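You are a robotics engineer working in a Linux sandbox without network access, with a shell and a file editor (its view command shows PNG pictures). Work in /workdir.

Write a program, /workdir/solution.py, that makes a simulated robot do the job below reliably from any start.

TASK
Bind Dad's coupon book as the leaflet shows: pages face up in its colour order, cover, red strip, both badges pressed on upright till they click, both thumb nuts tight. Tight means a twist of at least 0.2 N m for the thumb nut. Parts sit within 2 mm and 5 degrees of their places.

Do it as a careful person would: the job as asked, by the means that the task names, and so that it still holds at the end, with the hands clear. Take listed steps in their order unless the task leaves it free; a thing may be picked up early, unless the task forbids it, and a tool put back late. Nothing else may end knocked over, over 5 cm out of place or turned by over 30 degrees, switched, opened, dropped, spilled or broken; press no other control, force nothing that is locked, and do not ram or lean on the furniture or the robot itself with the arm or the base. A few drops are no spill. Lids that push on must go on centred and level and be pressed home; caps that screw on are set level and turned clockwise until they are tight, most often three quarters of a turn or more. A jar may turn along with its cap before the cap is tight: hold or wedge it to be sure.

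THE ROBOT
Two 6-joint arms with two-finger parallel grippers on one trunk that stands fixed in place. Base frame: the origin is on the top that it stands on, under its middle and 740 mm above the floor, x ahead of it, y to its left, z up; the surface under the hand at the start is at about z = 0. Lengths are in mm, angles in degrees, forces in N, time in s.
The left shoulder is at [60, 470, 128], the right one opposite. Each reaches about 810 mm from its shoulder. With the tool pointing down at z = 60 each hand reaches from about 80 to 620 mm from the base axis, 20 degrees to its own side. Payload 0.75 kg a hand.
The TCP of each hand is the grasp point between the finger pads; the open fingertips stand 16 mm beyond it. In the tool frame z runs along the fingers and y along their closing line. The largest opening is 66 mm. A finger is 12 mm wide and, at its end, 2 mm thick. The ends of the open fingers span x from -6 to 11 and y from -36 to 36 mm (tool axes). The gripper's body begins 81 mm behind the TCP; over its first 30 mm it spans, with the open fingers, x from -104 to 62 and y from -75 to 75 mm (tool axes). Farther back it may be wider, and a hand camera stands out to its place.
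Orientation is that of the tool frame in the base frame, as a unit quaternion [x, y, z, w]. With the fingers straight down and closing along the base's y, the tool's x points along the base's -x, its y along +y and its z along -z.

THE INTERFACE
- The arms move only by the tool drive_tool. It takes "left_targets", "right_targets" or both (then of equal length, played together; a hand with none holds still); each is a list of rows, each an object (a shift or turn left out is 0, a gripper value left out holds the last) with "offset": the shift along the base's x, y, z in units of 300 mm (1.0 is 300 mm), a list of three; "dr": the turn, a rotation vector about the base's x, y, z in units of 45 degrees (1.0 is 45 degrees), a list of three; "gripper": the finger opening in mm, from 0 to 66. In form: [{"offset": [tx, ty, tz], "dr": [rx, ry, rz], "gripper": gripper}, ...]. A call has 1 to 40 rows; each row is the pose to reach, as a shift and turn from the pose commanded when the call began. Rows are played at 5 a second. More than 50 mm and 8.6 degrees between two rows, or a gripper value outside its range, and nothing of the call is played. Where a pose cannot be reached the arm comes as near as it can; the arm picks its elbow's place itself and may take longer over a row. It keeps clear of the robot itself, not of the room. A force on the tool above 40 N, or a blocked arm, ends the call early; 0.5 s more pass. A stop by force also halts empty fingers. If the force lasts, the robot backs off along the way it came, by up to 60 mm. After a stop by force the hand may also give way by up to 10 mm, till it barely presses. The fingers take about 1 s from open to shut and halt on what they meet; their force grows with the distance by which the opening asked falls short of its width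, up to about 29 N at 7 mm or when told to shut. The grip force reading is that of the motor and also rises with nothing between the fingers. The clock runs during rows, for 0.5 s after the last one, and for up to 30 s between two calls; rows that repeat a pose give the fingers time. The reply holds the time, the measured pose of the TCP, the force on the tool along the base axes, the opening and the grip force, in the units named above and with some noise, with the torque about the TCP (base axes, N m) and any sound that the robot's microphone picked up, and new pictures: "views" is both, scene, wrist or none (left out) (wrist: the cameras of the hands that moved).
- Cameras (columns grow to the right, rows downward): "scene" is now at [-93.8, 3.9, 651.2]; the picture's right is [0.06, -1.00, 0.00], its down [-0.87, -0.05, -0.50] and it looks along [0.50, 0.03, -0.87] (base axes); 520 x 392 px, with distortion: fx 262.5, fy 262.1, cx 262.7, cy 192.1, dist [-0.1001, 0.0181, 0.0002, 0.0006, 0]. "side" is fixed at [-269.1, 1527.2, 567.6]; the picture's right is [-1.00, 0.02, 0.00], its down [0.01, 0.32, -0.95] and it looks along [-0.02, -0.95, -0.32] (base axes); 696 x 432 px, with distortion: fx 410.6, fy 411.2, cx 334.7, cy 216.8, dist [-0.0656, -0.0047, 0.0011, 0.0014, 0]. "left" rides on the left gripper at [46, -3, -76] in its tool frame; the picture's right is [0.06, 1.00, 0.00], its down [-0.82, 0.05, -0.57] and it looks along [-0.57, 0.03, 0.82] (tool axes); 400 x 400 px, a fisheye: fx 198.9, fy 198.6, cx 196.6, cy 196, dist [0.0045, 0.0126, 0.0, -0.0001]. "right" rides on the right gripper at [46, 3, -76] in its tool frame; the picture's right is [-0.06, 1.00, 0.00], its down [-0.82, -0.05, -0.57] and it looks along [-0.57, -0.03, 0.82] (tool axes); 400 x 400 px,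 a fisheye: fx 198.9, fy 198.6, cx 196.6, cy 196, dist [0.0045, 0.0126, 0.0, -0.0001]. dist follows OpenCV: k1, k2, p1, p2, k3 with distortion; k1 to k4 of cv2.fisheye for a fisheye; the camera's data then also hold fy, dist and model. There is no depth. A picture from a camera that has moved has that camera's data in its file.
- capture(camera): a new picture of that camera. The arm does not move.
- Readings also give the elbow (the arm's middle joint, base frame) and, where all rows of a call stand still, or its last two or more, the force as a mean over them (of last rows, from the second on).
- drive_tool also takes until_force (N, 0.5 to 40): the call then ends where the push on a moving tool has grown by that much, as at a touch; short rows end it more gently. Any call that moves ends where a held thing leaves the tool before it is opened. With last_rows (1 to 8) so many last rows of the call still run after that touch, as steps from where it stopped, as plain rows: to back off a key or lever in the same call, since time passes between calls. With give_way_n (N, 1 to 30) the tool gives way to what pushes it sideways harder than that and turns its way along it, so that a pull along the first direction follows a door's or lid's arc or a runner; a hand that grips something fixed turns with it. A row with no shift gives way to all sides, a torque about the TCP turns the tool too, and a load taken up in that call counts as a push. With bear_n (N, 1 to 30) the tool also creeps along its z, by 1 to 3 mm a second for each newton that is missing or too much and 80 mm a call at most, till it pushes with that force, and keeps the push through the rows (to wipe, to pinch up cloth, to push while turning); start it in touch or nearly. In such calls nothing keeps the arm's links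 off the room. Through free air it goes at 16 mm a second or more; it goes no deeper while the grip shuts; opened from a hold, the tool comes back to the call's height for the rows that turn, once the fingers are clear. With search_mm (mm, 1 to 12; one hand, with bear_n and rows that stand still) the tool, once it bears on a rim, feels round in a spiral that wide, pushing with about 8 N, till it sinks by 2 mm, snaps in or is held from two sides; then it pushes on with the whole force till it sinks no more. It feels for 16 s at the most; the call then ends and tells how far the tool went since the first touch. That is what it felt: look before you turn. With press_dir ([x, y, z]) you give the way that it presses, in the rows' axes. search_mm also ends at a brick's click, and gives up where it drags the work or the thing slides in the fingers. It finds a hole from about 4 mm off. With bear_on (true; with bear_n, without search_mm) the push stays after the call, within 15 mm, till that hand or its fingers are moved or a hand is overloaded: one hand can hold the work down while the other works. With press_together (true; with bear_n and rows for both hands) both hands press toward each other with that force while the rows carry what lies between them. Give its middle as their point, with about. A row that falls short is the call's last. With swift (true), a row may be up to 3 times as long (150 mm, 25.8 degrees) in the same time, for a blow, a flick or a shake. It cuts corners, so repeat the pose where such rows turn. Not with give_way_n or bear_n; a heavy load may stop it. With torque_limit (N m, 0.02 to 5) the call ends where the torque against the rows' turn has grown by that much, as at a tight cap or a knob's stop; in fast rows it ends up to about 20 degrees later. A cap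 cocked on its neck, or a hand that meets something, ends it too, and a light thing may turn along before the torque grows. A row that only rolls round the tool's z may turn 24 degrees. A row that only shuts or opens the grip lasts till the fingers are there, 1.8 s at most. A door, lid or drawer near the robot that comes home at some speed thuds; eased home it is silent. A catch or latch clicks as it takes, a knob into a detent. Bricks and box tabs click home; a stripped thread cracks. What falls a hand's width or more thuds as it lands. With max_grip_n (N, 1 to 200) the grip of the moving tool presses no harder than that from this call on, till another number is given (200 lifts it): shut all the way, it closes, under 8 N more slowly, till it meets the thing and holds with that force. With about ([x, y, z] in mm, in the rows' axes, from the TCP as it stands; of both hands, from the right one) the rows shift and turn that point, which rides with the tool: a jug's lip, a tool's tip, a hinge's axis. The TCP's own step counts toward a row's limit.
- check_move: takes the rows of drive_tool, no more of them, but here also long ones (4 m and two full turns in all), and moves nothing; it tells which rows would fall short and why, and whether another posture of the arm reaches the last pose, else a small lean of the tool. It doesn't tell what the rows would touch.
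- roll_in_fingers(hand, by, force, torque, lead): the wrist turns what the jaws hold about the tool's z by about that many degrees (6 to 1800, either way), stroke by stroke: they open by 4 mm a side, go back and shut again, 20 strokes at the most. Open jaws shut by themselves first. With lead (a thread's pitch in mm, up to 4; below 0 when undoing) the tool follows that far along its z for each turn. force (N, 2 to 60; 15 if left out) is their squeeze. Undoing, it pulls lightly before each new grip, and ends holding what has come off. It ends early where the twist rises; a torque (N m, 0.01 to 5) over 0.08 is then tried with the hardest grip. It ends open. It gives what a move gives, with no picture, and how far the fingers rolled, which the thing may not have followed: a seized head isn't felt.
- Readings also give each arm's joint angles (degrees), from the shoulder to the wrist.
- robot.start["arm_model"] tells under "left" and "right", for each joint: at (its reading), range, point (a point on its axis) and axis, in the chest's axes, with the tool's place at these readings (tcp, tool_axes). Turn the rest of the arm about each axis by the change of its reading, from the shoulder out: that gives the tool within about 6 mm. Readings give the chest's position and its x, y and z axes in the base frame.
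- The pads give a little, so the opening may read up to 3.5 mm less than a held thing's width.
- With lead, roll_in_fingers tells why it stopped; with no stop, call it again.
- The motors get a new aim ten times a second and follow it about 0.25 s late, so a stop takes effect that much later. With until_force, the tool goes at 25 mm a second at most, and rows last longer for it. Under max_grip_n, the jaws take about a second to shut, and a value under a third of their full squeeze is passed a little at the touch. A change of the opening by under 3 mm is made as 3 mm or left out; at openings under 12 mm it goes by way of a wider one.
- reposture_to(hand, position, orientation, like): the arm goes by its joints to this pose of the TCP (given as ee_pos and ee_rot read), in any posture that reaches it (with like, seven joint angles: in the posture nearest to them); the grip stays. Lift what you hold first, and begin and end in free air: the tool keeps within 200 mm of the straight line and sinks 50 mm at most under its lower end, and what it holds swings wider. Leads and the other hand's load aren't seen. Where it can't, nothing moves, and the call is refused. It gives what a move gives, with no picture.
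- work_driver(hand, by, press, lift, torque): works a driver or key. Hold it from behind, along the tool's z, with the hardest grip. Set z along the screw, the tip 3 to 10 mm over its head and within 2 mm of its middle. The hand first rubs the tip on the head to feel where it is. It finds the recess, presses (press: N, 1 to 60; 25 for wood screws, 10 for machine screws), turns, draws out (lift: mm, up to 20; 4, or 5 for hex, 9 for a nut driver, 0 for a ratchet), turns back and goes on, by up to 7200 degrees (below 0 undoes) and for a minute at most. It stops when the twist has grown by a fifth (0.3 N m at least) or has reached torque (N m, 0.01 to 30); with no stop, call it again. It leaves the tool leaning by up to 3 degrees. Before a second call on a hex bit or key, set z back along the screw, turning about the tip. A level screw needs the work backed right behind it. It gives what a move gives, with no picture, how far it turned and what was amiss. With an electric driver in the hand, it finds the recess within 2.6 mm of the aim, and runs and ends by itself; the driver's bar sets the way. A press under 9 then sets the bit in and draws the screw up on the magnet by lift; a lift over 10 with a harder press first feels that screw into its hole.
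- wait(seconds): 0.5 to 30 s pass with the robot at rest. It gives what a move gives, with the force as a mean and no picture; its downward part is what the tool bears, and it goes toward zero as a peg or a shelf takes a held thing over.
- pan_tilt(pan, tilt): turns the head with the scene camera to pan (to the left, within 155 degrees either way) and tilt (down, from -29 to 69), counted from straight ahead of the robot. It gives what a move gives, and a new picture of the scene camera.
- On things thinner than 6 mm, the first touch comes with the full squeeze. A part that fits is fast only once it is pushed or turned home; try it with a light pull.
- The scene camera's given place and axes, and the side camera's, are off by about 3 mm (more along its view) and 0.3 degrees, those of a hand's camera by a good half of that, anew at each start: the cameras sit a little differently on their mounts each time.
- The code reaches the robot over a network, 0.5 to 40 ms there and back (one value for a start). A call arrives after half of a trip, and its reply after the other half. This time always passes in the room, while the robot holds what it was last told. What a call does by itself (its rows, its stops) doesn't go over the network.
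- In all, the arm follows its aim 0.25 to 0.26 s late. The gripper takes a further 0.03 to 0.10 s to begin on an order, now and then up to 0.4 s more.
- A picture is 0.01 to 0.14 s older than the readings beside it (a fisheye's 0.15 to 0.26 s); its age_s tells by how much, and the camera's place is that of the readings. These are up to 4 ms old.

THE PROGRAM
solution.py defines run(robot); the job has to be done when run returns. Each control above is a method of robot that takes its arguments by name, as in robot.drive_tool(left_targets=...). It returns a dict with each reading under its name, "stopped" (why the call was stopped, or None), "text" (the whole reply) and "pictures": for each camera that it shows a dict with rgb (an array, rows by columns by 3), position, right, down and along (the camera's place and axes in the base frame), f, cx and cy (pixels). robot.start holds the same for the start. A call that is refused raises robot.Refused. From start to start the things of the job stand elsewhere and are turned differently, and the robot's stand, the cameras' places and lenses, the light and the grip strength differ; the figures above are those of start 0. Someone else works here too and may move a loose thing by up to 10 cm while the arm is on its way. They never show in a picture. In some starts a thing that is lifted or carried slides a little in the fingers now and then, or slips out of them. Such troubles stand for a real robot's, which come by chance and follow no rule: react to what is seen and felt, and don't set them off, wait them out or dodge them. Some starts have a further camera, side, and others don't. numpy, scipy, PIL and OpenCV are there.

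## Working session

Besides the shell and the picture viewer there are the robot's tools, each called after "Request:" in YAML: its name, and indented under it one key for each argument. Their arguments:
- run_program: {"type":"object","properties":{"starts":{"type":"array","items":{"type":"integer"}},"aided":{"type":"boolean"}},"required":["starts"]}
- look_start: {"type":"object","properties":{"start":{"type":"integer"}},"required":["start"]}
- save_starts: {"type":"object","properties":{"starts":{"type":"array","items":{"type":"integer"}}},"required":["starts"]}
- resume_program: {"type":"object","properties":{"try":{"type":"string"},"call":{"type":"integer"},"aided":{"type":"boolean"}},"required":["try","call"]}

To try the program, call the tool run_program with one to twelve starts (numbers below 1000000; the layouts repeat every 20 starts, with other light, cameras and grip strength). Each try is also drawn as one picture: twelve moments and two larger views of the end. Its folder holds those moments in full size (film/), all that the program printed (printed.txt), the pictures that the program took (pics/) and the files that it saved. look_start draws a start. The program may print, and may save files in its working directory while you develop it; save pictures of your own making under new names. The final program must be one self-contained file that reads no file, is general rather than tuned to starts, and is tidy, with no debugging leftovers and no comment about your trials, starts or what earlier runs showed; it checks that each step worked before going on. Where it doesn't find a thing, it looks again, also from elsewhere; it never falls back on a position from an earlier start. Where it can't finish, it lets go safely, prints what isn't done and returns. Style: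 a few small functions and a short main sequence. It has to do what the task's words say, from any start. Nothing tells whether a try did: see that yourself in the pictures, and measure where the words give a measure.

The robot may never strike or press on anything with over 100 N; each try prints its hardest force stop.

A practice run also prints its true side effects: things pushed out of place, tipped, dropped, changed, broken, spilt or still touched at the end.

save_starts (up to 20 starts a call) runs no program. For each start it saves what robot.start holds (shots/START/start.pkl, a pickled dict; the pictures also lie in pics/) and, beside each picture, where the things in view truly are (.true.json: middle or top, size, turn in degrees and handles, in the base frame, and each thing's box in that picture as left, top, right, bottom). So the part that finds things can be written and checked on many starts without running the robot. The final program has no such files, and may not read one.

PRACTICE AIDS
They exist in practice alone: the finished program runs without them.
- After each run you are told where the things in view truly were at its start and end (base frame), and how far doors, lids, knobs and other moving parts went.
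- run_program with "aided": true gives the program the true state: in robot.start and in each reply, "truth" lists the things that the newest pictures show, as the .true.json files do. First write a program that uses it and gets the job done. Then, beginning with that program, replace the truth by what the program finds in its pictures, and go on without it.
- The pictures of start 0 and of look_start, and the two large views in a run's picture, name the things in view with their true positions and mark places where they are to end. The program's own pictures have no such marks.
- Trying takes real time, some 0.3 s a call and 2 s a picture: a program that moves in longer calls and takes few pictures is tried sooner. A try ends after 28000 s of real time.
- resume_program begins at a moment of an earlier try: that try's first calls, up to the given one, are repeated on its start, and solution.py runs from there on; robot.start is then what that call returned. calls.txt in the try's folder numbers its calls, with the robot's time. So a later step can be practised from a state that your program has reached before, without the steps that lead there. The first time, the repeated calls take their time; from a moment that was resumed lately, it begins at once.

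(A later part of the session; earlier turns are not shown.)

```bash
cd /workdir && cat src/p5.py
```

```text
# ---------------------------------------------------------------- handling

SHEET_IN_HAND = np.array([5, 2, 3, 2, 6, 2])
DISC_IN_HAND = np.array([1.5, 2, 2, 0.3, 0.3, 20])
STACKED = LYING * (1, 1, 0.3, 1, 1, 1)
NUDGES = np.vstack([(0, 0), rosette([0.6] * 3), -rosette([1] * 3), rosette([1.4] * 5)])
RUBS = (4, 0), (-4, 0), (0, 0), (0, 4), (0, -4), (0, 0)
TOUCHING = 11                   # N, as read with the joints' friction
SNUG, TIGHT = 0.1, 0.25         # N m, with a margin over the 0.2 that is asked
FLICKER = 0.1                   # N m that the wrist's friction can add to a reading
STROKE, WRIST_END = 135, 155    # a stroke ends with the flats of a nut where they began


def close_on(arm, part, hand, depth):
    """Grip a part this far below its top, after a last look at where it is."""
    arm.move(hand @ at(z=10), gripper=part.gape)
    before = part.place
    if not sight(arm.look(), part, 10, LYING) or norm(gap(part.place, before)[:2]) > 8:
        raise Trouble(f"the {part.name} has moved")
    arm.settle(at(*gap(part.place, before)[:2], 8) @ hand, 1.2)
    top = hand[2, 3] + gap(part.place, before)[2]
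    arm.sink(top - depth)
    arm.ease()
    if arm.place[2, 3] > top + 2:
        raise Trouble(f"something beside the {part.name} is in the way")
    arm.held = inv(arm.place) @ part.place
    arm.grip(0)
    note(" gripped", part.name, arm.opening, arm.held)
    if not holds(arm, part):
        raise Trouble(f"the fingers missed the {part.name}")


def holds(arm, part):
    return abs(arm.opening + 1.5 - part.width) < 3


def check_grip(arm, part, view, spread=None):
    """See how a part sits in the fingers. Tells whether it shows clearly there."""
    if arm.opening < 5:
        raise Trouble(f"the {part.name} has slipped out")
    if spread is None:
        spread = DISC_IN_HAND if part.small else SHEET_IN_HAND
    share, place = refine(view, part, arm.place @ arm.held, spread)
    note("  held", part.name, share, inv(arm.place) @ place)
    if seen := share > 0.72:
        arm.held = inv(arm.place) @ place
    part.place = arm.place @ arm.held
    return seen


def choose_hold(arm, part, seat, attempt):
    """A pose of the hand on a part: another at each attempt, clear of the posts, and handy for the seat."""
    def meets_post(hold):
        book_in_hand = inv(part.place @ hold) @ seat @ inv(part.seat)
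        x, y, _ = abs(carry(book_in_hand, [(*post, POST_TOP) for post in POSTS])).T
        return part.astray and any((x < 26) & (abs(y - part.gape / 2 - 7) < 13))

    if part.small:
        ways = [at(yaw=15)] + [at(yaw=yaw - yaw_of(part.place)) for yaw in (90, 45, 0, -45)]
    else:
        ways = [at(shift) for shift in (0, 0, 16, -16, 30, -30)]
    hold = min(np.roll(ways, -attempt, 0), key=meets_post)
    hold = min(hold, hold @ at(yaw=180),
               key=lambda hold: max(abs(arm.wrist(place @ hold)) for place in (part.place, seat)))
    return part.place @ hold @ at(1.5)


def pick(arm, part, hand):
    """Take a part with the hand in a given pose, and lift it."""
    on_rack = not part.small and abs(part.corners()[:, 2] - part.thickness - RACK).max() < 2.2
    arm.travel(at(z=40) @ hand)
    close_on(arm, part, hand, 9 if on_rack else max(6, part.thickness - 2.5))
    if part.small:
        check_grip(arm, part, arm.look(), LYING)
    arm.rise(25, 6)
    if part.astray and part.small and hand[2, 3] > TRAY + part.thickness + 8:
        raise Trouble(f"the {part.name} may have come aslant into the fingers")
    part.astray = False


def release(arm, part):
    arm.ease()
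    part.place, arm.held = arm.place @ arm.held, None
    arm.grip(part.gape)
    arm.rise(30, 6)


def lay(arm, part, place):
    """Set a held part down on the table or a tray."""
    arm.travel(at(z=15) @ place @ inv(arm.held))
    check_grip(arm, part, arm.look())
    arm.move(at(z=-1) @ place @ inv(arm.held), stride=3)
    release(arm, part)


def tumble(arm, part, yaw):
    """Take an upset part, tip it over, and set it down on the free table beside the trunk.

    Only there can the hand lean both ways, for a quarter turn. A part that the fingers
    get by its faces would turn like a wheel, so it is swung round for the next grip.
    """
    site = at(10, 200 * arm.side, part.width / 2)
    if norm(gap(part.place, site)[:2]) < 30:
        take = pose([0, 0, 0, 0, 38, 0]) @ at(z=-3)
    else:
        take = inv(part.place) @ arm.handiest(part.place @ at(yaw=yaw) @ at(3)) @ at(1.5, 0, -3)
    arm.travel(part.place @ take @ at(z=40), gripper=part.gape + 8)
    glimpse([arm.look()], part)
    arm.settle(at(z=25) @ part.place @ take, 1.5)
    arm.sink(part.place[2, 3] - 2)
    arm.ease()
    arm.grip(0)
    note(" took", part.name, arm.opening, gap(arm.place, part.place), arm.push)
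    arm.rise(30, 6)
    if arm.opening > 5:
        leave = pose([0, 0, 0, 0, -52, 0]) if arm.opening > part.thickness + 2 else at(yaw=-90 * arm.side)
        arm.travel(at(z=15) @ site @ leave @ at(z=-3))
        arm.sink(site[2, 3] - 2)
        arm.ease()
        arm.grip(part.gape + 8)
        arm.rise(30, 6)
        part.place = site


def unprop(arm, sheet):
    """Take a sheet that leans on the posts by its faces, and let it sink on its back on the free table."""
    hand = arm.handiest(level(sheet.place))
    facing = np.sign(hand[:3, 1] @ sheet.place[:3, 2])
    arm.travel(hand @ at(z=40), gripper=66)
    arm.settle(hand @ at(0, 4 * facing, 26), 1.5)
    arm.sink(hand[2, 3] - 10)
    arm.ease()
    arm.grip(0)
    note(" took", sheet.name, arm.opening, gap(arm.place, sheet.place), arm.reply[arm.hand + "_ft_force"])
    arm.rise(40, 6)
    if arm.opening > 0.7:
        sheet.place = arm.handiest(at(50, 200 * arm.side, sheet.thickness, 90))
        arm.travel(sheet.place @ pose([0, facing * sheet.width / 2, 45, 35 * facing, 0, 0]))
        arm.sink(12)
        arm.ease()
        arm.grip(min(arm.opening + 14, 66))
        arm.move(arm.place @ at(z=80), stride=6)


def turn_up(arm, part, book):
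    """Measure a part, and work it until it lies face up."""
    for yaw in (90, -90, 0, 180) * 2:
        locate(arm, part, book)
        if part.upset:
            tumble(arm, part, yaw)
        elif part.propped:
            unprop(arm, part)
        else:
            return
    raise Trouble(f"the {part.name} does not come face up")


def sight_seat(arm, part, book):
    """Look past the held part at the book, from across it. Gives the part's seat."""
    top, base = book.sheets[-1], book.under(part)
    across = arm.handiest(book.seat(top) @ inv(top.seat) @ at(z=66, yaw=90))
    view = arm.look_from(across @ at(37), gripper=None)
    if not check_grip(arm, part, view):
        raise Trouble(f"the {part.name} has shifted in the fingers")
    view.hide(part.corners(1))
    book.mask(view, top)
    reach, least = (40, 0.75) if top.broad else (20, 0.6)
    if not sight(view, top, reach, STACKED, least):
        raise Trouble("the book has moved")
    if base is not top:
        view.hide(top.corners(3))
        _, base.place = refine(view, base, book.seat(base), STACKED)
        note("  base", _, gap(base.place, book.seat(base)))
    return book.seat(part, base)


def thread(arm, part, book):
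    """Lower the held part until its posts or its stud have entered it."""
    clicks = arm.clicks
    for nudge in NUDGES:
        seat = sight_seat(arm, part, book)
        if part.colour == "brass":
            seat, arm.held = arm.handiest(seat), at(*arm.held[:3, 3])
        hand = seat @ at(*nudge, part.travel) @ inv(arm.held)
        arm.move(at(z=13) @ hand)
        arm.settle(at(z=1.5) @ hand, 0.5)
        arm.sink(hand[2, 3] - 7.5)
        seen = check_grip(arm, part, arm.look())
        note(" PROBE", part.name, part.lift(seat) - part.travel, gap(part.place, seat @ at(*nudge, part.travel)))
        entered = seen and part.lift(seat) < max(part.travel - 4.5, 2.1)
        if arm.clicks > clicks or entered and part.askew(seat) < 2.2:
            return
        arm.rise(20)
    raise Trouble(f"the {part.name} does not go on")


def press(arm, place, force, rubs=()):
    """Press on a place with the shut fingers, and rub it to and fro. Tells whether it clicked."""
    place, clicks = arm.handiest(level(place)), arm.clicks
    arm.travel(place @ at(z=20), gripper=0)
    arm.settle(place @ at(z=6), 1.2)
    arm.sink(place[2, 3])
    arm.bear(force)
    arm.move(*(at(*rub) @ arm.actual(arm.goal) for rub in rubs), stride=1.5)
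    arm.ease()
    arm.rise(30, 6)
    return arm.clicks > clicks


# ------------------------------------------------------------------- steps

def lay_board(arm, board, book):
    """Lay the back board where both hands reach it."""
    lay(arm, board, book.seat(board))


def slip_on(arm, part, book):
    """Thread a leaf or a nut, lower it as far as it goes, and let it go."""
    thread(arm, part, book)
    arm.sink(book.sheets[-1].place[2, 3] + 1.5)
    release(arm, part)
    part.place = book.seat(part)


def covers(view, leaf, sheet):
    """Whether a leaf hides the sheet under it at the spine, as it does not if it lies beside the posts."""
    band = carry(leaf.place @ at(0, leaf.width / 2 + 7, -leaf.thickness), grid((60, 2), 1))
    rgb, clear = view.sample(view.pixels(band))
    note("  covers", (likeness(rgb, sheet.colour) * clear).mean())
    return (likeness(rgb, sheet.colour) * clear).sum() < 0


def flatten(arm, leaf, book):
    """If a leaf hangs on the posts, rub it down."""
    for attempt in range(6):
        note(" LIFT", leaf.name, leaf.lift(book.seat(leaf)), gap(leaf.place, book.seat(leaf)))
        if leaf.lift(book.seat(leaf)) < 1.6 + 0.3 * attempt:
            return
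        press(arm, leaf.place @ at(0, 18 - leaf.seat[1, 3]), TOUCHING, RUBS)
        leaf.place[2, 3] = book.seat(leaf)[2, 3]
        locate(arm, leaf, book)
        if not covers(arm.look(), leaf, book.sheets[-1]):
            break
    raise Trouble(f"the {leaf.name} does not lie flat")


def add_badge(arm, badge, book):
    """Set a badge upright on its stud, and press it on."""
    clicks = arm.clicks
    thread(arm, badge, book)
    for force in 17, 23, 28:
        if arm.clicks == clicks:
            arm.bear(force)
    release(arm, badge)
    badge.fast = arm.clicks > clicks
    note(" PRESSED", badge.fast)


def click_home(arm, badge, book):
    """Press on a badge that has not clicked yet."""
    for force in 28, 32, 35:
        badge.fast = badge.fast or press(arm, badge.place, force)
    if not badge.fast:
        raise Trouble(f"the {badge.name} does not click")


def steady(arm, badge, away):
    """Hold the book down by a badge, with the hand leaning away from the other one."""
    x, y = 1.2 * away + (0, arm.side)
    lean = at(yaw=np.degrees(np.arctan2(y, x))) @ pose([0, 0, 0, 0, 42, 0])
    arm.move(*(at(*badge.place[:3, 3]) @ lean @ at(z=back) for back in (120, 35)), gripper=66)
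    arm.learn(0.7)
    if not sight(arm.look(), badge, 25, LEVEL * (1, 1, 1, 5, 5, 1)):
        raise Trouble("the book has moved")
    arm.move(at(z=7) @ at(*badge.place[:3, 3]) @ lean, stride=5, gripper=0)
    arm.sink(badge.place[2, 3] - 15)
    arm.bear(TOUCHING)
    note("  steadied", gap(arm.place, badge.place), arm.joints)


def stroke(arm, nut, joints):
    """Give a nut one stroke of the wrist, in small steps once it resists. Tells whether it got tight."""
    arm.stay(joints)
    arm.grip(0)
    nut.fast, turned, torques = True, 0, [0]
    while turned < STROKE:
        step = min(5 if nut.tight or torques[-1] > SNUG else 15, STROKE - turned)
        arm.twist(step)
        torques.append(arm.resistance)
        turned += step
        if sum(max(torque - TIGHT, 0) for torque in torques) > (0 if nut.tight else FLICKER):
            note("  twisted", np.array(torques[1:]), arm.opening, arm.place[:3, 3], arm.reply[arm.hand + "_ft_force"], arm.reply[arm.other.hand + "_ee_pos"], arm.reply[arm.other.hand + "_ft_force"])
            return True
    note("  twisted", np.array(torques[1:]), arm.opening, arm.place[:3, 3], arm.reply[arm.hand + "_ft_force"], arm.reply[arm.other.hand + "_ee_pos"], arm.reply[arm.other.hand + "_ft_force"])
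    arm.grip(nut.gape)
    arm.roll(-STROKE)
    return False


def screw(arm, nut, badge):
    """Give a nut a few strokes while the other hand holds the book. Tells whether it got tight."""
    x, y = away = unit(gap(badge.place, nut.place)[:2])
    clear = at(*nut.place[:3, 3], np.degrees(np.arctan2(-y, -x)))   # the gripper's bulk faces away
    start = np.clip(arm.wrist(clear) + STROKE / 2, STROKE - WRIST_END, WRIST_END)
    close_on(arm, nut, clear @ at(yaw=start - arm.wrist(clear)), 7)
    joints = arm.joints
    try:
        steady(arm.other, badge, away)
        return any(stroke(arm, nut, joints) for _ in range(6))
    finally:
        release(arm, nut)
        arm.other.move(*(at(z=12) @ arm.other.place @ at(z=back) for back in (0, 100)), stride=10)
        arm.other.park()


def tighten(arm, nut, book):
    """Screw a nut down until it is tight, and still is at a fresh grip."""
    if arm.hand == "left":      # only the left hand can hold the book from the side of the badges
        arm = arm.other
        locate_book(arm, book)
        locate(arm, nut, book)
    badge = next(part for part in book.fittings if part.seat[0, 3] * nut.seat[0, 3] < 0)
    for _ in range(7):
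        was_tight, nut.tight = nut.tight, screw(arm, nut, badge)
        if was_tight and nut.tight:
            print(f"{nut.name}: tight at {arm.resistance:.2f} N m")
            return
        locate(arm, nut, book)
    raise Trouble(f"the {nut.name} does not get tight")


def seated(arm, part, book):
    """Whether a part that has just been measured is on its posts or stud, and the right way round."""
    seat = book.seat(part)
    note(" SEATED?", part.name, gap(part.place, seat))
    face_up = not (part.upset or part.propped)
    entered = part.fast or part.lift(seat) < part.travel - (0 if part.badge and not part.astray else 2)
    if not (face_up and entered and norm(gap(part.place, seat)[:2]) < 7 and part.askew(seat) < 5):
        return False
    return part.small or not book.bound or covers(arm.look(), part, book.sheets[-1])


def let_go(arm, part, origin):
    """After trouble, lay back what the hand holds in the air, and get clear."""
    part.astray = True
    with suppress(Trouble):
        if arm.held is not None and holds(arm, part) and (arm.place @ arm.held)[2, 3] - part.thickness > 42:
            lay(arm, part, origin)
    if arm.held is not None:
        release(arm, part)
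        part.place[2, 3] = RACK + part.thickness


def fit(arms, part, book, add, fasten):
    """Add a part to the book, see that it sits in its place, and fasten it."""
    origin = part.place
    for attempt in range(12):
        arm = min(arms, key=lambda arm: arm.distance(part) - 60 * (arm.parked and attempt > 2))
        note("=====", part.name, arm.hand, arm.reply["clock"])
        try:
            arm.other.park()
            turn_up(arm, part, book)
            if apart := norm(gap(part.place, book.seat(part) @ inv(part.seat))[:2]) > 90:
                origin = part.place
            if book.bound and (apart or part.small):
                locate_book(arm, book)
            if not (part.fast or seated(arm, part, book)):
                pick(arm, part, choose_hold(arm, part, book.seat(part), attempt))
                add(arm, part, book)
                locate(arm, part, book)
            if seated(arm, part, book):
                return fasten and fasten(arm, part, book)
        except Trouble as trouble:
            print(f"{part.name}: {trouble}")
            let_go(arm, part, origin)
    raise Trouble(f"the {part.name} does not get into its place")


def run(robot):
    left, right = arms = Arm(robot, "left"), Arm(robot, "right")
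    left.other, right.other = right, left
    board, leaves, badges, nuts = make_parts()
    loose = [board, *leaves, *badges, *nuts]
    try:
        survey(arms, loose)
        book = Book(loose)
        for parts, add, fasten in (([board], lay_board, None), (leaves, slip_on, flatten),
                                   (badges, add_badge, click_home), (nuts, slip_on, tighten)):
            for part in parts:
                checkpoint(arms, book)
                fit(arms, part, book, add, fasten)
                book.bound.append(loose.pop(0))
        print("The book is bound.")
    except (Trouble, robot.Refused) as trouble:
        print(f"Not done: {', '.join(part.name for part in loose)} ({trouble}).")
    for arm in arms:
        with suppress(Trouble):
            arm.park()
```

```bash
cd /workdir && cat src/p1.py src/p3.py
```

```text
"""Bind the coupon book: six pages, cover, strip, two badges and two thumb nuts.

The head camera finds the flat parts. Each arm then works out its own errors from
hand-camera pictures of them, and measures every part again before, while and after
it handles it. Poses are 4x4 matrices in the base frame, in mm and degrees. A part's
pose is that of the middle of its top face, a hand's that of its fingertips, z up.
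"""
from contextlib import suppress
from dataclasses import dataclass, replace

import cv2
import numpy as np
from numpy.linalg import inv, norm
from scipy.spatial.transform import Rotation


class Trouble(Exception):
    """A step did not work."""


# ---------------------------------------------------------------- geometry

def pose(six):
    """Pose(s) from a shift and a rotation vector."""
    six = np.array(six, float)
    matrix = np.tile(np.eye(4), six.shape[:-1] + (1, 1))
    matrix[..., :3, :3] = Rotation.from_rotvec(six[..., 3:], degrees=True).as_matrix()
    matrix[..., :3, 3] = six[..., :3]
    return matrix


def at(x=0, y=0, z=0, yaw=0):
    return pose([x, y, z, 0, 0, yaw])


def gap(to, start):
    """Shift and rotation vector that lead from one pose to another."""
    turn = Rotation.from_matrix((to @ inv(start))[..., :3, :3]).as_rotvec(degrees=True)
    return np.concatenate([to[..., :3, 3] - start[..., :3, 3], turn], -1)


def yaw_of(place):
    return np.degrees(np.arctan2(place[1, 0], place[0, 0]))


def level(place):
    return at(*place[:3, 3], yaw_of(place))


def carry(place, points):
    return np.asarray(points, float) @ place[:3, :3].T + place[:3, 3]


def unit(vectors):
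    return vectors / norm(vectors, axis=-1, keepdims=True)


def adjust(errors, values, spread, scales):
    """Robust least squares, for values that are expected within spread of zero."""
    prior = np.asarray(spread, float) ** -2
    for scale in scales:
        now = errors(values)
        slope = np.array([errors(values + step) - now for step in np.eye(len(values)) / 1e3]) * 1e3
        weighted = slope / (1 + (now / scale) ** 2)
        values = values - np.linalg.solve(weighted @ slope.T + np.diag(prior),
                                          weighted @ now + prior * values)
    return values


# ------------------------------------------------------------------- parts

def rectangle(length, width):
    return np.array([(-1, -1), (1, -1), (1, 1), (-1, 1)]) * (length / 2, width / 2)


def rosette(radii):
    """Polygon with corners at these distances from its middle, the first one along x."""
    angle = np.linspace(0, 2 * np.pi, len(radii), endpoint=False)
    return np.c_[np.cos(angle), np.sin(angle)] * np.array(radii)[:, None]


BADGE, NUT, BORE = rosette([11] * 36), rosette([12.8] * 36), rosette([2.8] * 12)
STAR = rosette([8, 3.3] * 5)
LOBE = np.array([(5.5, 1.5), (6, 3), (5.7, 4.8), (4.7, 6), (3.2, 6.7), (1.6, 6.6), (0, 5.6)])
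HEART = np.vstack([(4.1, 0), LOBE, (-5.6, 0), LOBE[::-1] * (1, -1)])
PAGE_ORDER = "red", "orange", "yellow", "green", "blue", "white"
TABLE, TRAY, RACK, STUD_TOP, POST_TOP = 0, 6, 18, 33, 47
POSTS = (-45, 20), (45, 20)
HUB = 5     # how far the hub stands out under the head of a nut


@dataclass(eq=False)
class Part:
    name: str
    colour: str
    outline: np.ndarray
    thickness: float
    rest: float                 # height of what it is laid out on
    seat: np.ndarray            # its place in the book, whose spine is toward y and tabs toward x
    symmetry: float = 180       # the turn after which its shape repeats
    mark: np.ndarray = None     # outline of the emblem or hole of a small part, upright along x
    tint: tuple = None          # how the mark differs from the face in red, green and blue
    place: np.ndarray = None    # where it was last seen
    astray: bool = False        # there has been trouble with it since it was last picked up
    upset: bool = False         # it does not lie face up, and its place is only that of its middle
    fast: bool = False          # it has clicked on, or has been turned onto its thread
    tight: bool = False         # it would turn no farther at the last grip

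    @property
    def width(self):
        return np.ptp(self.outline[:, 1])

    @property
    def gape(self):
        """An opening of the fingers that clears the part."""
        return min(self.width + 10, 66)

    @property
    def badge(self):
        return "badge" in self.name

    @property
    def small(self):
        return self.mark is not None

    @property
    def broad(self):
        return self.width > 50

    @property
    def propped(self):
        """Whether a sheet leans more steeply than it can while its posts are through it."""
        return self.broad and abs(self.place[2, 1]) > np.sin(np.radians(27))

    @property
    def plain(self):
        """The same part, to be known by its colour alone."""
        return replace(self, tint=(0, 0, 0), symmetry=1) if self.small else self

    @property
    def travel(self):
        """How far above its seat the part meets the tip of its posts or stud."""
        return (STUD_TOP if self.badge else POST_TOP) + self.thickness - self.seat[2, 3]

    def lift(self, seat):
        """How far above a seat the part is at its highest hole."""
        holes = [(0, 0, 0)] if self.small else [(x, y - self.seat[1, 3], 0) for x, y in POSTS]
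        return carry(self.place, holes)[:, 2].max() - seat[2, 3]

    def askew(self, seat):
        return abs((gap(self.place, seat)[5] + self.symmetry / 2) % self.symmetry - self.symmetry / 2)

    def corners(self, margin=0):
        flat = self.outline + margin * np.sign(self.outline)
        return carry(self.place, np.pad(flat, ((0, 0), (0, 1))))


def make_parts():
    board = Part("back board", "black", rectangle(152, 58), 8, TABLE, at(6, 0, 8))
    leaves = [Part(colour + " page", colour, rectangle(140, 58), 3, RACK, at(z=11 + 3 * index))
              for index, colour in enumerate(PAGE_ORDER)]
    leaves += [Part("cover", "black", rectangle(140, 58), 3, RACK, at(z=29)),
               Part("strip", "red", rectangle(140, 16), 5, RACK, at(0, 20, 34))]
    badges = [Part("star badge", "yellow", BADGE, 9, TRAY, at(-54, -12, 38, 90), 72, STAR, (1, -1, 0)),
              Part("heart badge", "red", BADGE, 9, TRAY, at(54, -12, 38, 90), 360, HEART, (0, 1, 0))]
    nuts = [Part(name, "brass", NUT, 14, TRAY, at(*post, 48), 1, BORE, (-1, 0, 0))
            for name, post in zip(("first thumb nut", "second thumb nut"), POSTS)]
    return board, leaves, badges, nuts


class Book:
    """The parts that are in place, and those that are not yet."""

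    def __init__(self, parts):
        self.bound, self.loose = [], parts
        self.site = at(235, np.mean([part.place[1, 3] for part in parts if not part.small]) / 4, 0, 180)

    @property
    def sheets(self):
        return [part for part in self.bound if not part.small]

    @property
    def fittings(self):
        return [part for part in self.bound if part.small]

    def under(self, part):
        return next(sheet for sheet in self.sheets if sheet.seat[2, 3] == part.seat[2, 3] - part.thickness)

    def mask(self, view, wanted):
        """Keep the badges and nuts that are on from being taken for another part."""
        for part in self.fittings:
            if part is not wanted:
                view.hide(np.vstack([part.corners(2), part.corners(2) - (0, 0, part.thickness)]))

    def seat(self, part, sheet=None):
        """Where a part belongs, going by where a sheet, or else the top one, was last seen."""
        if not self.bound:
            return self.site @ part.seat
        sheet = sheet or self.sheets[-1]
        return level(sheet.place) @ inv(sheet.seat) @ part.seat


# -------------------------------------------------------------------- arms

REAL_JOINTS = [0, 1, 3, 4, 5, 6]
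TIPS = pose([0, 0, 16, 0, 180, 0])                    # the hand's frame in the tool's
DRAG = np.array([0.11, 0.7, 0.5, 0.18, 0.2, 0.2])     # how far friction holds each joint back
MOST_LEAD = np.array([1, 2, 2, 1.5, 2.5, 1.5])        # no joint sags farther than this
RUN_UP = np.array([1.2, -1.8, -1.6, 2, 2, 2])         # the joints' way into an exact stop
FINGER = np.array([(-13, -2, -1), (3, -2, -1), (-13, 4, -1), (-26, 22, 51),
                   (-33, 60, 71), (28, -2, 66), (28, 0, 91), (28, 60, 91)])
# Likely size of an arm's errors: its stand, its joints' zeros, their sag, its camera's mount
ERROR_SPREAD = np.array([[6, 6, 6, 0.5, 0.5, 0.5], [3] * 6, [0.05, 0.3, 0.3, 0.05, 0.2, 0.05],
                         [2, 2, 3, 0.35, 0.25, 0.25]])
CRUISE = 70
STIFFNESS = 0.8     # N for each mm by which the hand is held off its aim


def solve(target, joints, model):
    """The joint angles near the given ones that bring a model's hand to a pose, or None."""
    for _ in range(30):
        error = gap(target, model(joints + np.eye(7, 6, -1) / 1e3))
        if abs(error[0]).max() < 1e-3:
            return joints
        step = np.linalg.lstsq((error[0] - error[1:]).T * 1e3, error[0], rcond=None)[0]
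        joints = joints + step * min(1, 15 / abs(step).max())
    return None


class Arm:
    """One arm with its gripper and camera, and a model of where they truly are."""

    def __init__(self, robot, hand):
        self.robot, self.hand, self.side = robot, hand, 1 if hand == "left" else -1
        model, chest = robot.start["arm_model"][hand], np.array(robot.start["chest position"])
        self.zero, self.range, points, axes = (np.array(model[key], float)[REAL_JOINTS]
                                               for key in ("at", "range", "point", "axis"))
        self.shoulder = points[1] + chest
        self.rest = at(*self.shoulder[:2], 214) @ at(240)
        self.twists = np.zeros((6, 4, 4))
        self.twists[:, :3, :3] = np.cross(np.eye(3), unit(axes)[:, None])
        self.twists[:, :3, 3] = np.cross(points + chest, unit(axes))
        turn = Rotation.from_matrix(np.transpose(model["tool_axes"]))
        self.home = pose([*(model["tcp"] + chest), *turn.as_rotvec(degrees=True)]) @ TIPS
        self.errors, self.drag, self.lead = np.zeros((4, 6)), np.zeros(6), np.zeros(6)
        self.read(robot.start)
        self.goal, self.aim = self.joints, level(self.place) @ inv(TIPS)
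        self.mount = inv(self.place) @ camera_of(robot.start["pictures"][hand])
        self.gains = 1          # of the camera's colours
        self.held = None        # pose of the part in the fingers, in the hand's frame
        self.torques = [0.1]    # what the wrist has read while it turned, mostly its own friction
        self.clicks, self.other = 0, None

    def nominal(self, joints):
        """The hand's pose as the robot reads it."""
        place = np.eye(4)
        for twist, angle in zip(self.twists, np.radians(joints - self.zero).T[..., None, None]):
            place = place @ (np.eye(4) + np.sin(angle) * twist + (1 - np.cos(angle)) * twist @ twist)
        return place @ self.home

    def actual(self, joints):
        """The hand's pose with the arm's errors."""
        stand, zeros, sag, _ = self.errors
        return pose(stand) @ self.nominal(joints + zeros + sag * (80 - joints[..., 2:3]) / 40)

    def posture(self, place):
        """Rough joint angles for a pose with the fingers down."""
        x, y, _ = place[:3, 3] - self.shoulder
        swing = np.degrees(np.arctan2(-self.side * y, x))
        return np.array([swing, 10, 80, 0, 90, (swing + self.side * yaw_of(place) + 180) % 360 - 180])

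    def joints_for(self, place):
        joints = solve(place, self.posture(place), self.actual)
        if joints is None or np.any(joints != joints.clip(*(self.range + (4, -4)).T)):
            raise Trouble(f"{place[:3, 3].round()} is out of the {self.hand} arm's reach")
        return joints

    def distance(self, part):
        return norm(part.place[:2, 3] - self.shoulder[:2])

    def wrist(self, place):
        """How far anticlockwise of its middle the wrist is at a pose."""
        return self.side * self.posture(place)[5]

    def handiest(self, place):
        """A pose or its half turn, whichever needs less roll of the wrist."""
        return place @ at(yaw=180 * (abs(self.wrist(place)) > 90))

    def read(self, reply):
        self.reply, self.opening = reply, reply[self.hand + "_opening"]
        turn = Rotation.from_quat(reply[self.hand + "_ee_rot"]).as_rotvec(degrees=True)
        coarse = np.array(reply[self.hand + "_joint angles"])[REAL_JOINTS]
        fine = solve(pose([*reply[self.hand + "_ee_pos"], *turn]) @ TIPS, coarse, self.nominal)
        self.joints = coarse if fine is None else fine

    @property
    def place(self):
        return self.actual(self.joints)

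    @property
    def push(self):
        return self.reply[self.hand + "_ft_force"][2]

    def camera(self, joints):
        return self.actual(joints) @ self.mount @ pose(self.errors[3])

    def look(self):
        """Take a picture, with the fingers and the lens's rim masked out."""
        self.play([self.goal], views="wrist")
        picture = self.reply["pictures"][self.hand]
        view = View(picture, self.camera(self.joints), np.zeros(picture["rgb"].shape[:2], np.uint8),
                    self.joints, self.gains)
        cv2.circle(view.clear, (round(picture["cx"]), round(picture["cy"])), 214, 1, -1)
        for side in (1, -1):
            view.hide(carry(self.place, (FINGER + (0, self.opening / 2, 0)) * (1, side, 1)))
        return view

    def look_from(self, place, gripper=66):
        """Take a picture from a pose, or from as near to it as the arm reaches."""
        out = (place[:3, 3] - self.shoulder)[:2]
        reached = unit(out) * np.clip(norm(out), 170, 600 - place[2, 3] / 2)
        self.travel(at(*reached - out) @ place, gripper=gripper)
        return self.look()

    def play(self, path, gripper=None, moving=True, **options):
        """Take the joints along a path, aiming ahead of each by its drag and by its lead."""
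        for first in range(0, len(path), 40):
            start, rows = self.aim, []
            for joints in path[first:first + 40]:
                self.drag = np.clip(self.drag + 2 * moving * (joints - self.goal), -DRAG, DRAG)
                self.goal, self.aim = joints, self.nominal(joints + self.drag + self.lead) @ inv(TIPS)
                step = gap(self.aim, start)
                rows.append({"offset": list(step[:3] / 300), "dr": list(step[3:] / 45)})
            if gripper is not None:
                rows[0]["gripper"] = gripper
            try:
                self.read(self.robot.drive_tool(**{self.hand + "_targets": rows}, **options))
            except self.robot.Refused as refusal:
                self.goal, self.aim, self.lead = self.joints, start, np.zeros(6)
                raise Trouble(refusal) from refusal
            heard = str(self.reply.get("heard"))
            self.clicks += heard.count("snap") + heard.count("click") - heard.count("pop")
            if stop := self.reply["stopped"]:
                self.other.read(self.reply)
                for arm in self, self.other:
                    arm.goal, arm.aim = arm.joints, arm.nominal(arm.joints) @ inv(TIPS)
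                raise Trouble(stop.split(";")[0])
            if "out of reach" in self.reply["text"]:
                self.goal = self.joints
                self.learn(0)

    def learn(self, share):
        """Allow for this share of the last miss in the moves to come: by the lead, and beyond that by the aim."""
        miss = share * (self.goal - self.joints)
        self.goal, self.lead = self.goal - miss, np.clip(self.lead + miss, -MOST_LEAD, MOST_LEAD)
        self.aim = self.nominal(self.goal + self.drag + self.lead) @ inv(TIPS)

    def stay(self, joints):
        """Keep to some joint angles while the wrist works: friction lets go then, so aim against the drift."""
        self.goal, self.drag, self.lead = joints, np.zeros(6), self.lead + joints - self.joints

    def line(self, start, target, stride):
        """Joint angles along a straight way of the hand, with the wrist kept in its range."""
        origin, end = self.actual(start)[:3, 3], self.joints_for(target)
        tenths = self.actual(np.linspace(start, end, 11))
        swing = max(*abs(end - start), *norm(gap(tenths[1:], tenths[:-1])[:, 3:], axis=1) * 10)
        count = int(max(norm(target[:3, 3] - origin) / stride, swing / 7)) + 1
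        path = []
        for share in np.arange(1, count + 1) / count:
            joints = start + share * (end - start)
            place = self.actual(joints)
            place[:3, 3] = origin + share * (target[:3, 3] - origin)
            straight = solve(place, joints, self.actual)
            path.append(joints if straight is None else straight)
        return path

    def move(self, *targets, stride=22, **options):
        path = [self.goal]
        for target in targets:
            path += self.line(path[-1], target, stride)
        self.play(path[1:] + path[-1:], **options)

    def rise(self, height, stride=4, **options):
        """Go straight up, or down if the height is below zero."""
        self.move(at(z=height) @ self.actual(self.goal), stride=stride, **options)

    def travel(self, target, **options):
        """Go to a pose by a way that is above everything on the table."""
        ends = [at(z=CRUISE - place[2, 3]) @ place
                for place in (self.actual(self.goal), target) if place[2, 3] < CRUISE]
        self.move(*ends, target, **options)
        self.learn(0.5)

    def settle(self, target, within):
        """Stop exactly at a pose. Joints that stick make no small steps, so each try has a run-up."""
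        self.move(target)
        joints = self.joints_for(target)
        for attempt in range(12):
            self.play([joints + RUN_UP * share
                       for share in (0.5, 1, 1, 0.6, 0.35, 0.2, 0.1, 0.04, 0, 0, 0)])
            x, y, z, *turn = gap(target, self.place)
            note("   settle", np.array([x, y, z, *turn]))
            if norm([x, y, z / 5, turn[2] * 0.8]) < within * (1 + attempt / 8):
                return
            if norm(self.reply[self.hand + "_ft_force"]) > 25:
                break
            self.learn(0.4 if attempt else 0.8)
        raise Trouble(f"the {self.hand} hand does not come to rest where it should")

    def sink(self, height):
        """Go straight down to a height, or until something holds the hand up."""
        lags = []
        while (way := self.place[2, 3] - height) > 1.5 and len(lags) < 12:
            lags.append(gap(self.place, self.actual(self.goal))[2])
            note("   sink", way, lags[-1], self.push)
            if lags[-1] > lags[0] + 4.5 or self.push > 12:
                return
            self.rise(-min(way, 14), 3)

    def bear(self, force):
        """Press straight down with a force, by aiming beyond the touch the way that the joints give."""
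        depth = (force - self.push) / STIFFNESS
        heights = self.actual(self.joints + np.eye(7, 6, -1) / 1e3)[:, 2, 3]
        slope = (heights[1:] - heights[0]) * 1e3
        end = self.goal - depth * slope / (slope @ slope)
        self.play(np.linspace(self.goal, end, int(abs(depth) / 4) + 2), moving=False)
        note("   bear", force, self.reply[self.hand + "_ft_force"], self.place[:3, 3])

    def ease(self):
        """Stop pressing, without lifting off."""
        if self.push > 7:
            self.play(np.linspace(self.goal, self.joints, 4), moving=False)
            note("   ease", self.reply[self.hand + "_ft_force"], self.place[:3, 3])

    def roll(self, angle):
        """Turn the wrist clockwise."""
        end = self.goal - (0, 0, 0, 0, 0, self.side * angle)
        self.play([*np.linspace(self.goal, end, abs(angle) // 16 + 3)[1:], end])

    def twist(self, angle):
        """Turn what the fingers hold clockwise."""
        self.roll(angle)
        self.torques.append(self.reply[self.hand + "_torque"][2])

    @property
    def resistance(self):
        """The torque that the last twist met, without the wrist's own friction."""
        return self.torques[-1] - np.median(self.torques)

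    def grip(self, opening):
        self.play([self.goal] * 4, gripper=opening)

    @property
    def parked(self):
        return norm(gap(self.place, self.rest)[:3]) < 40

    def park(self):
        if not self.parked:
            self.travel(self.rest)
```

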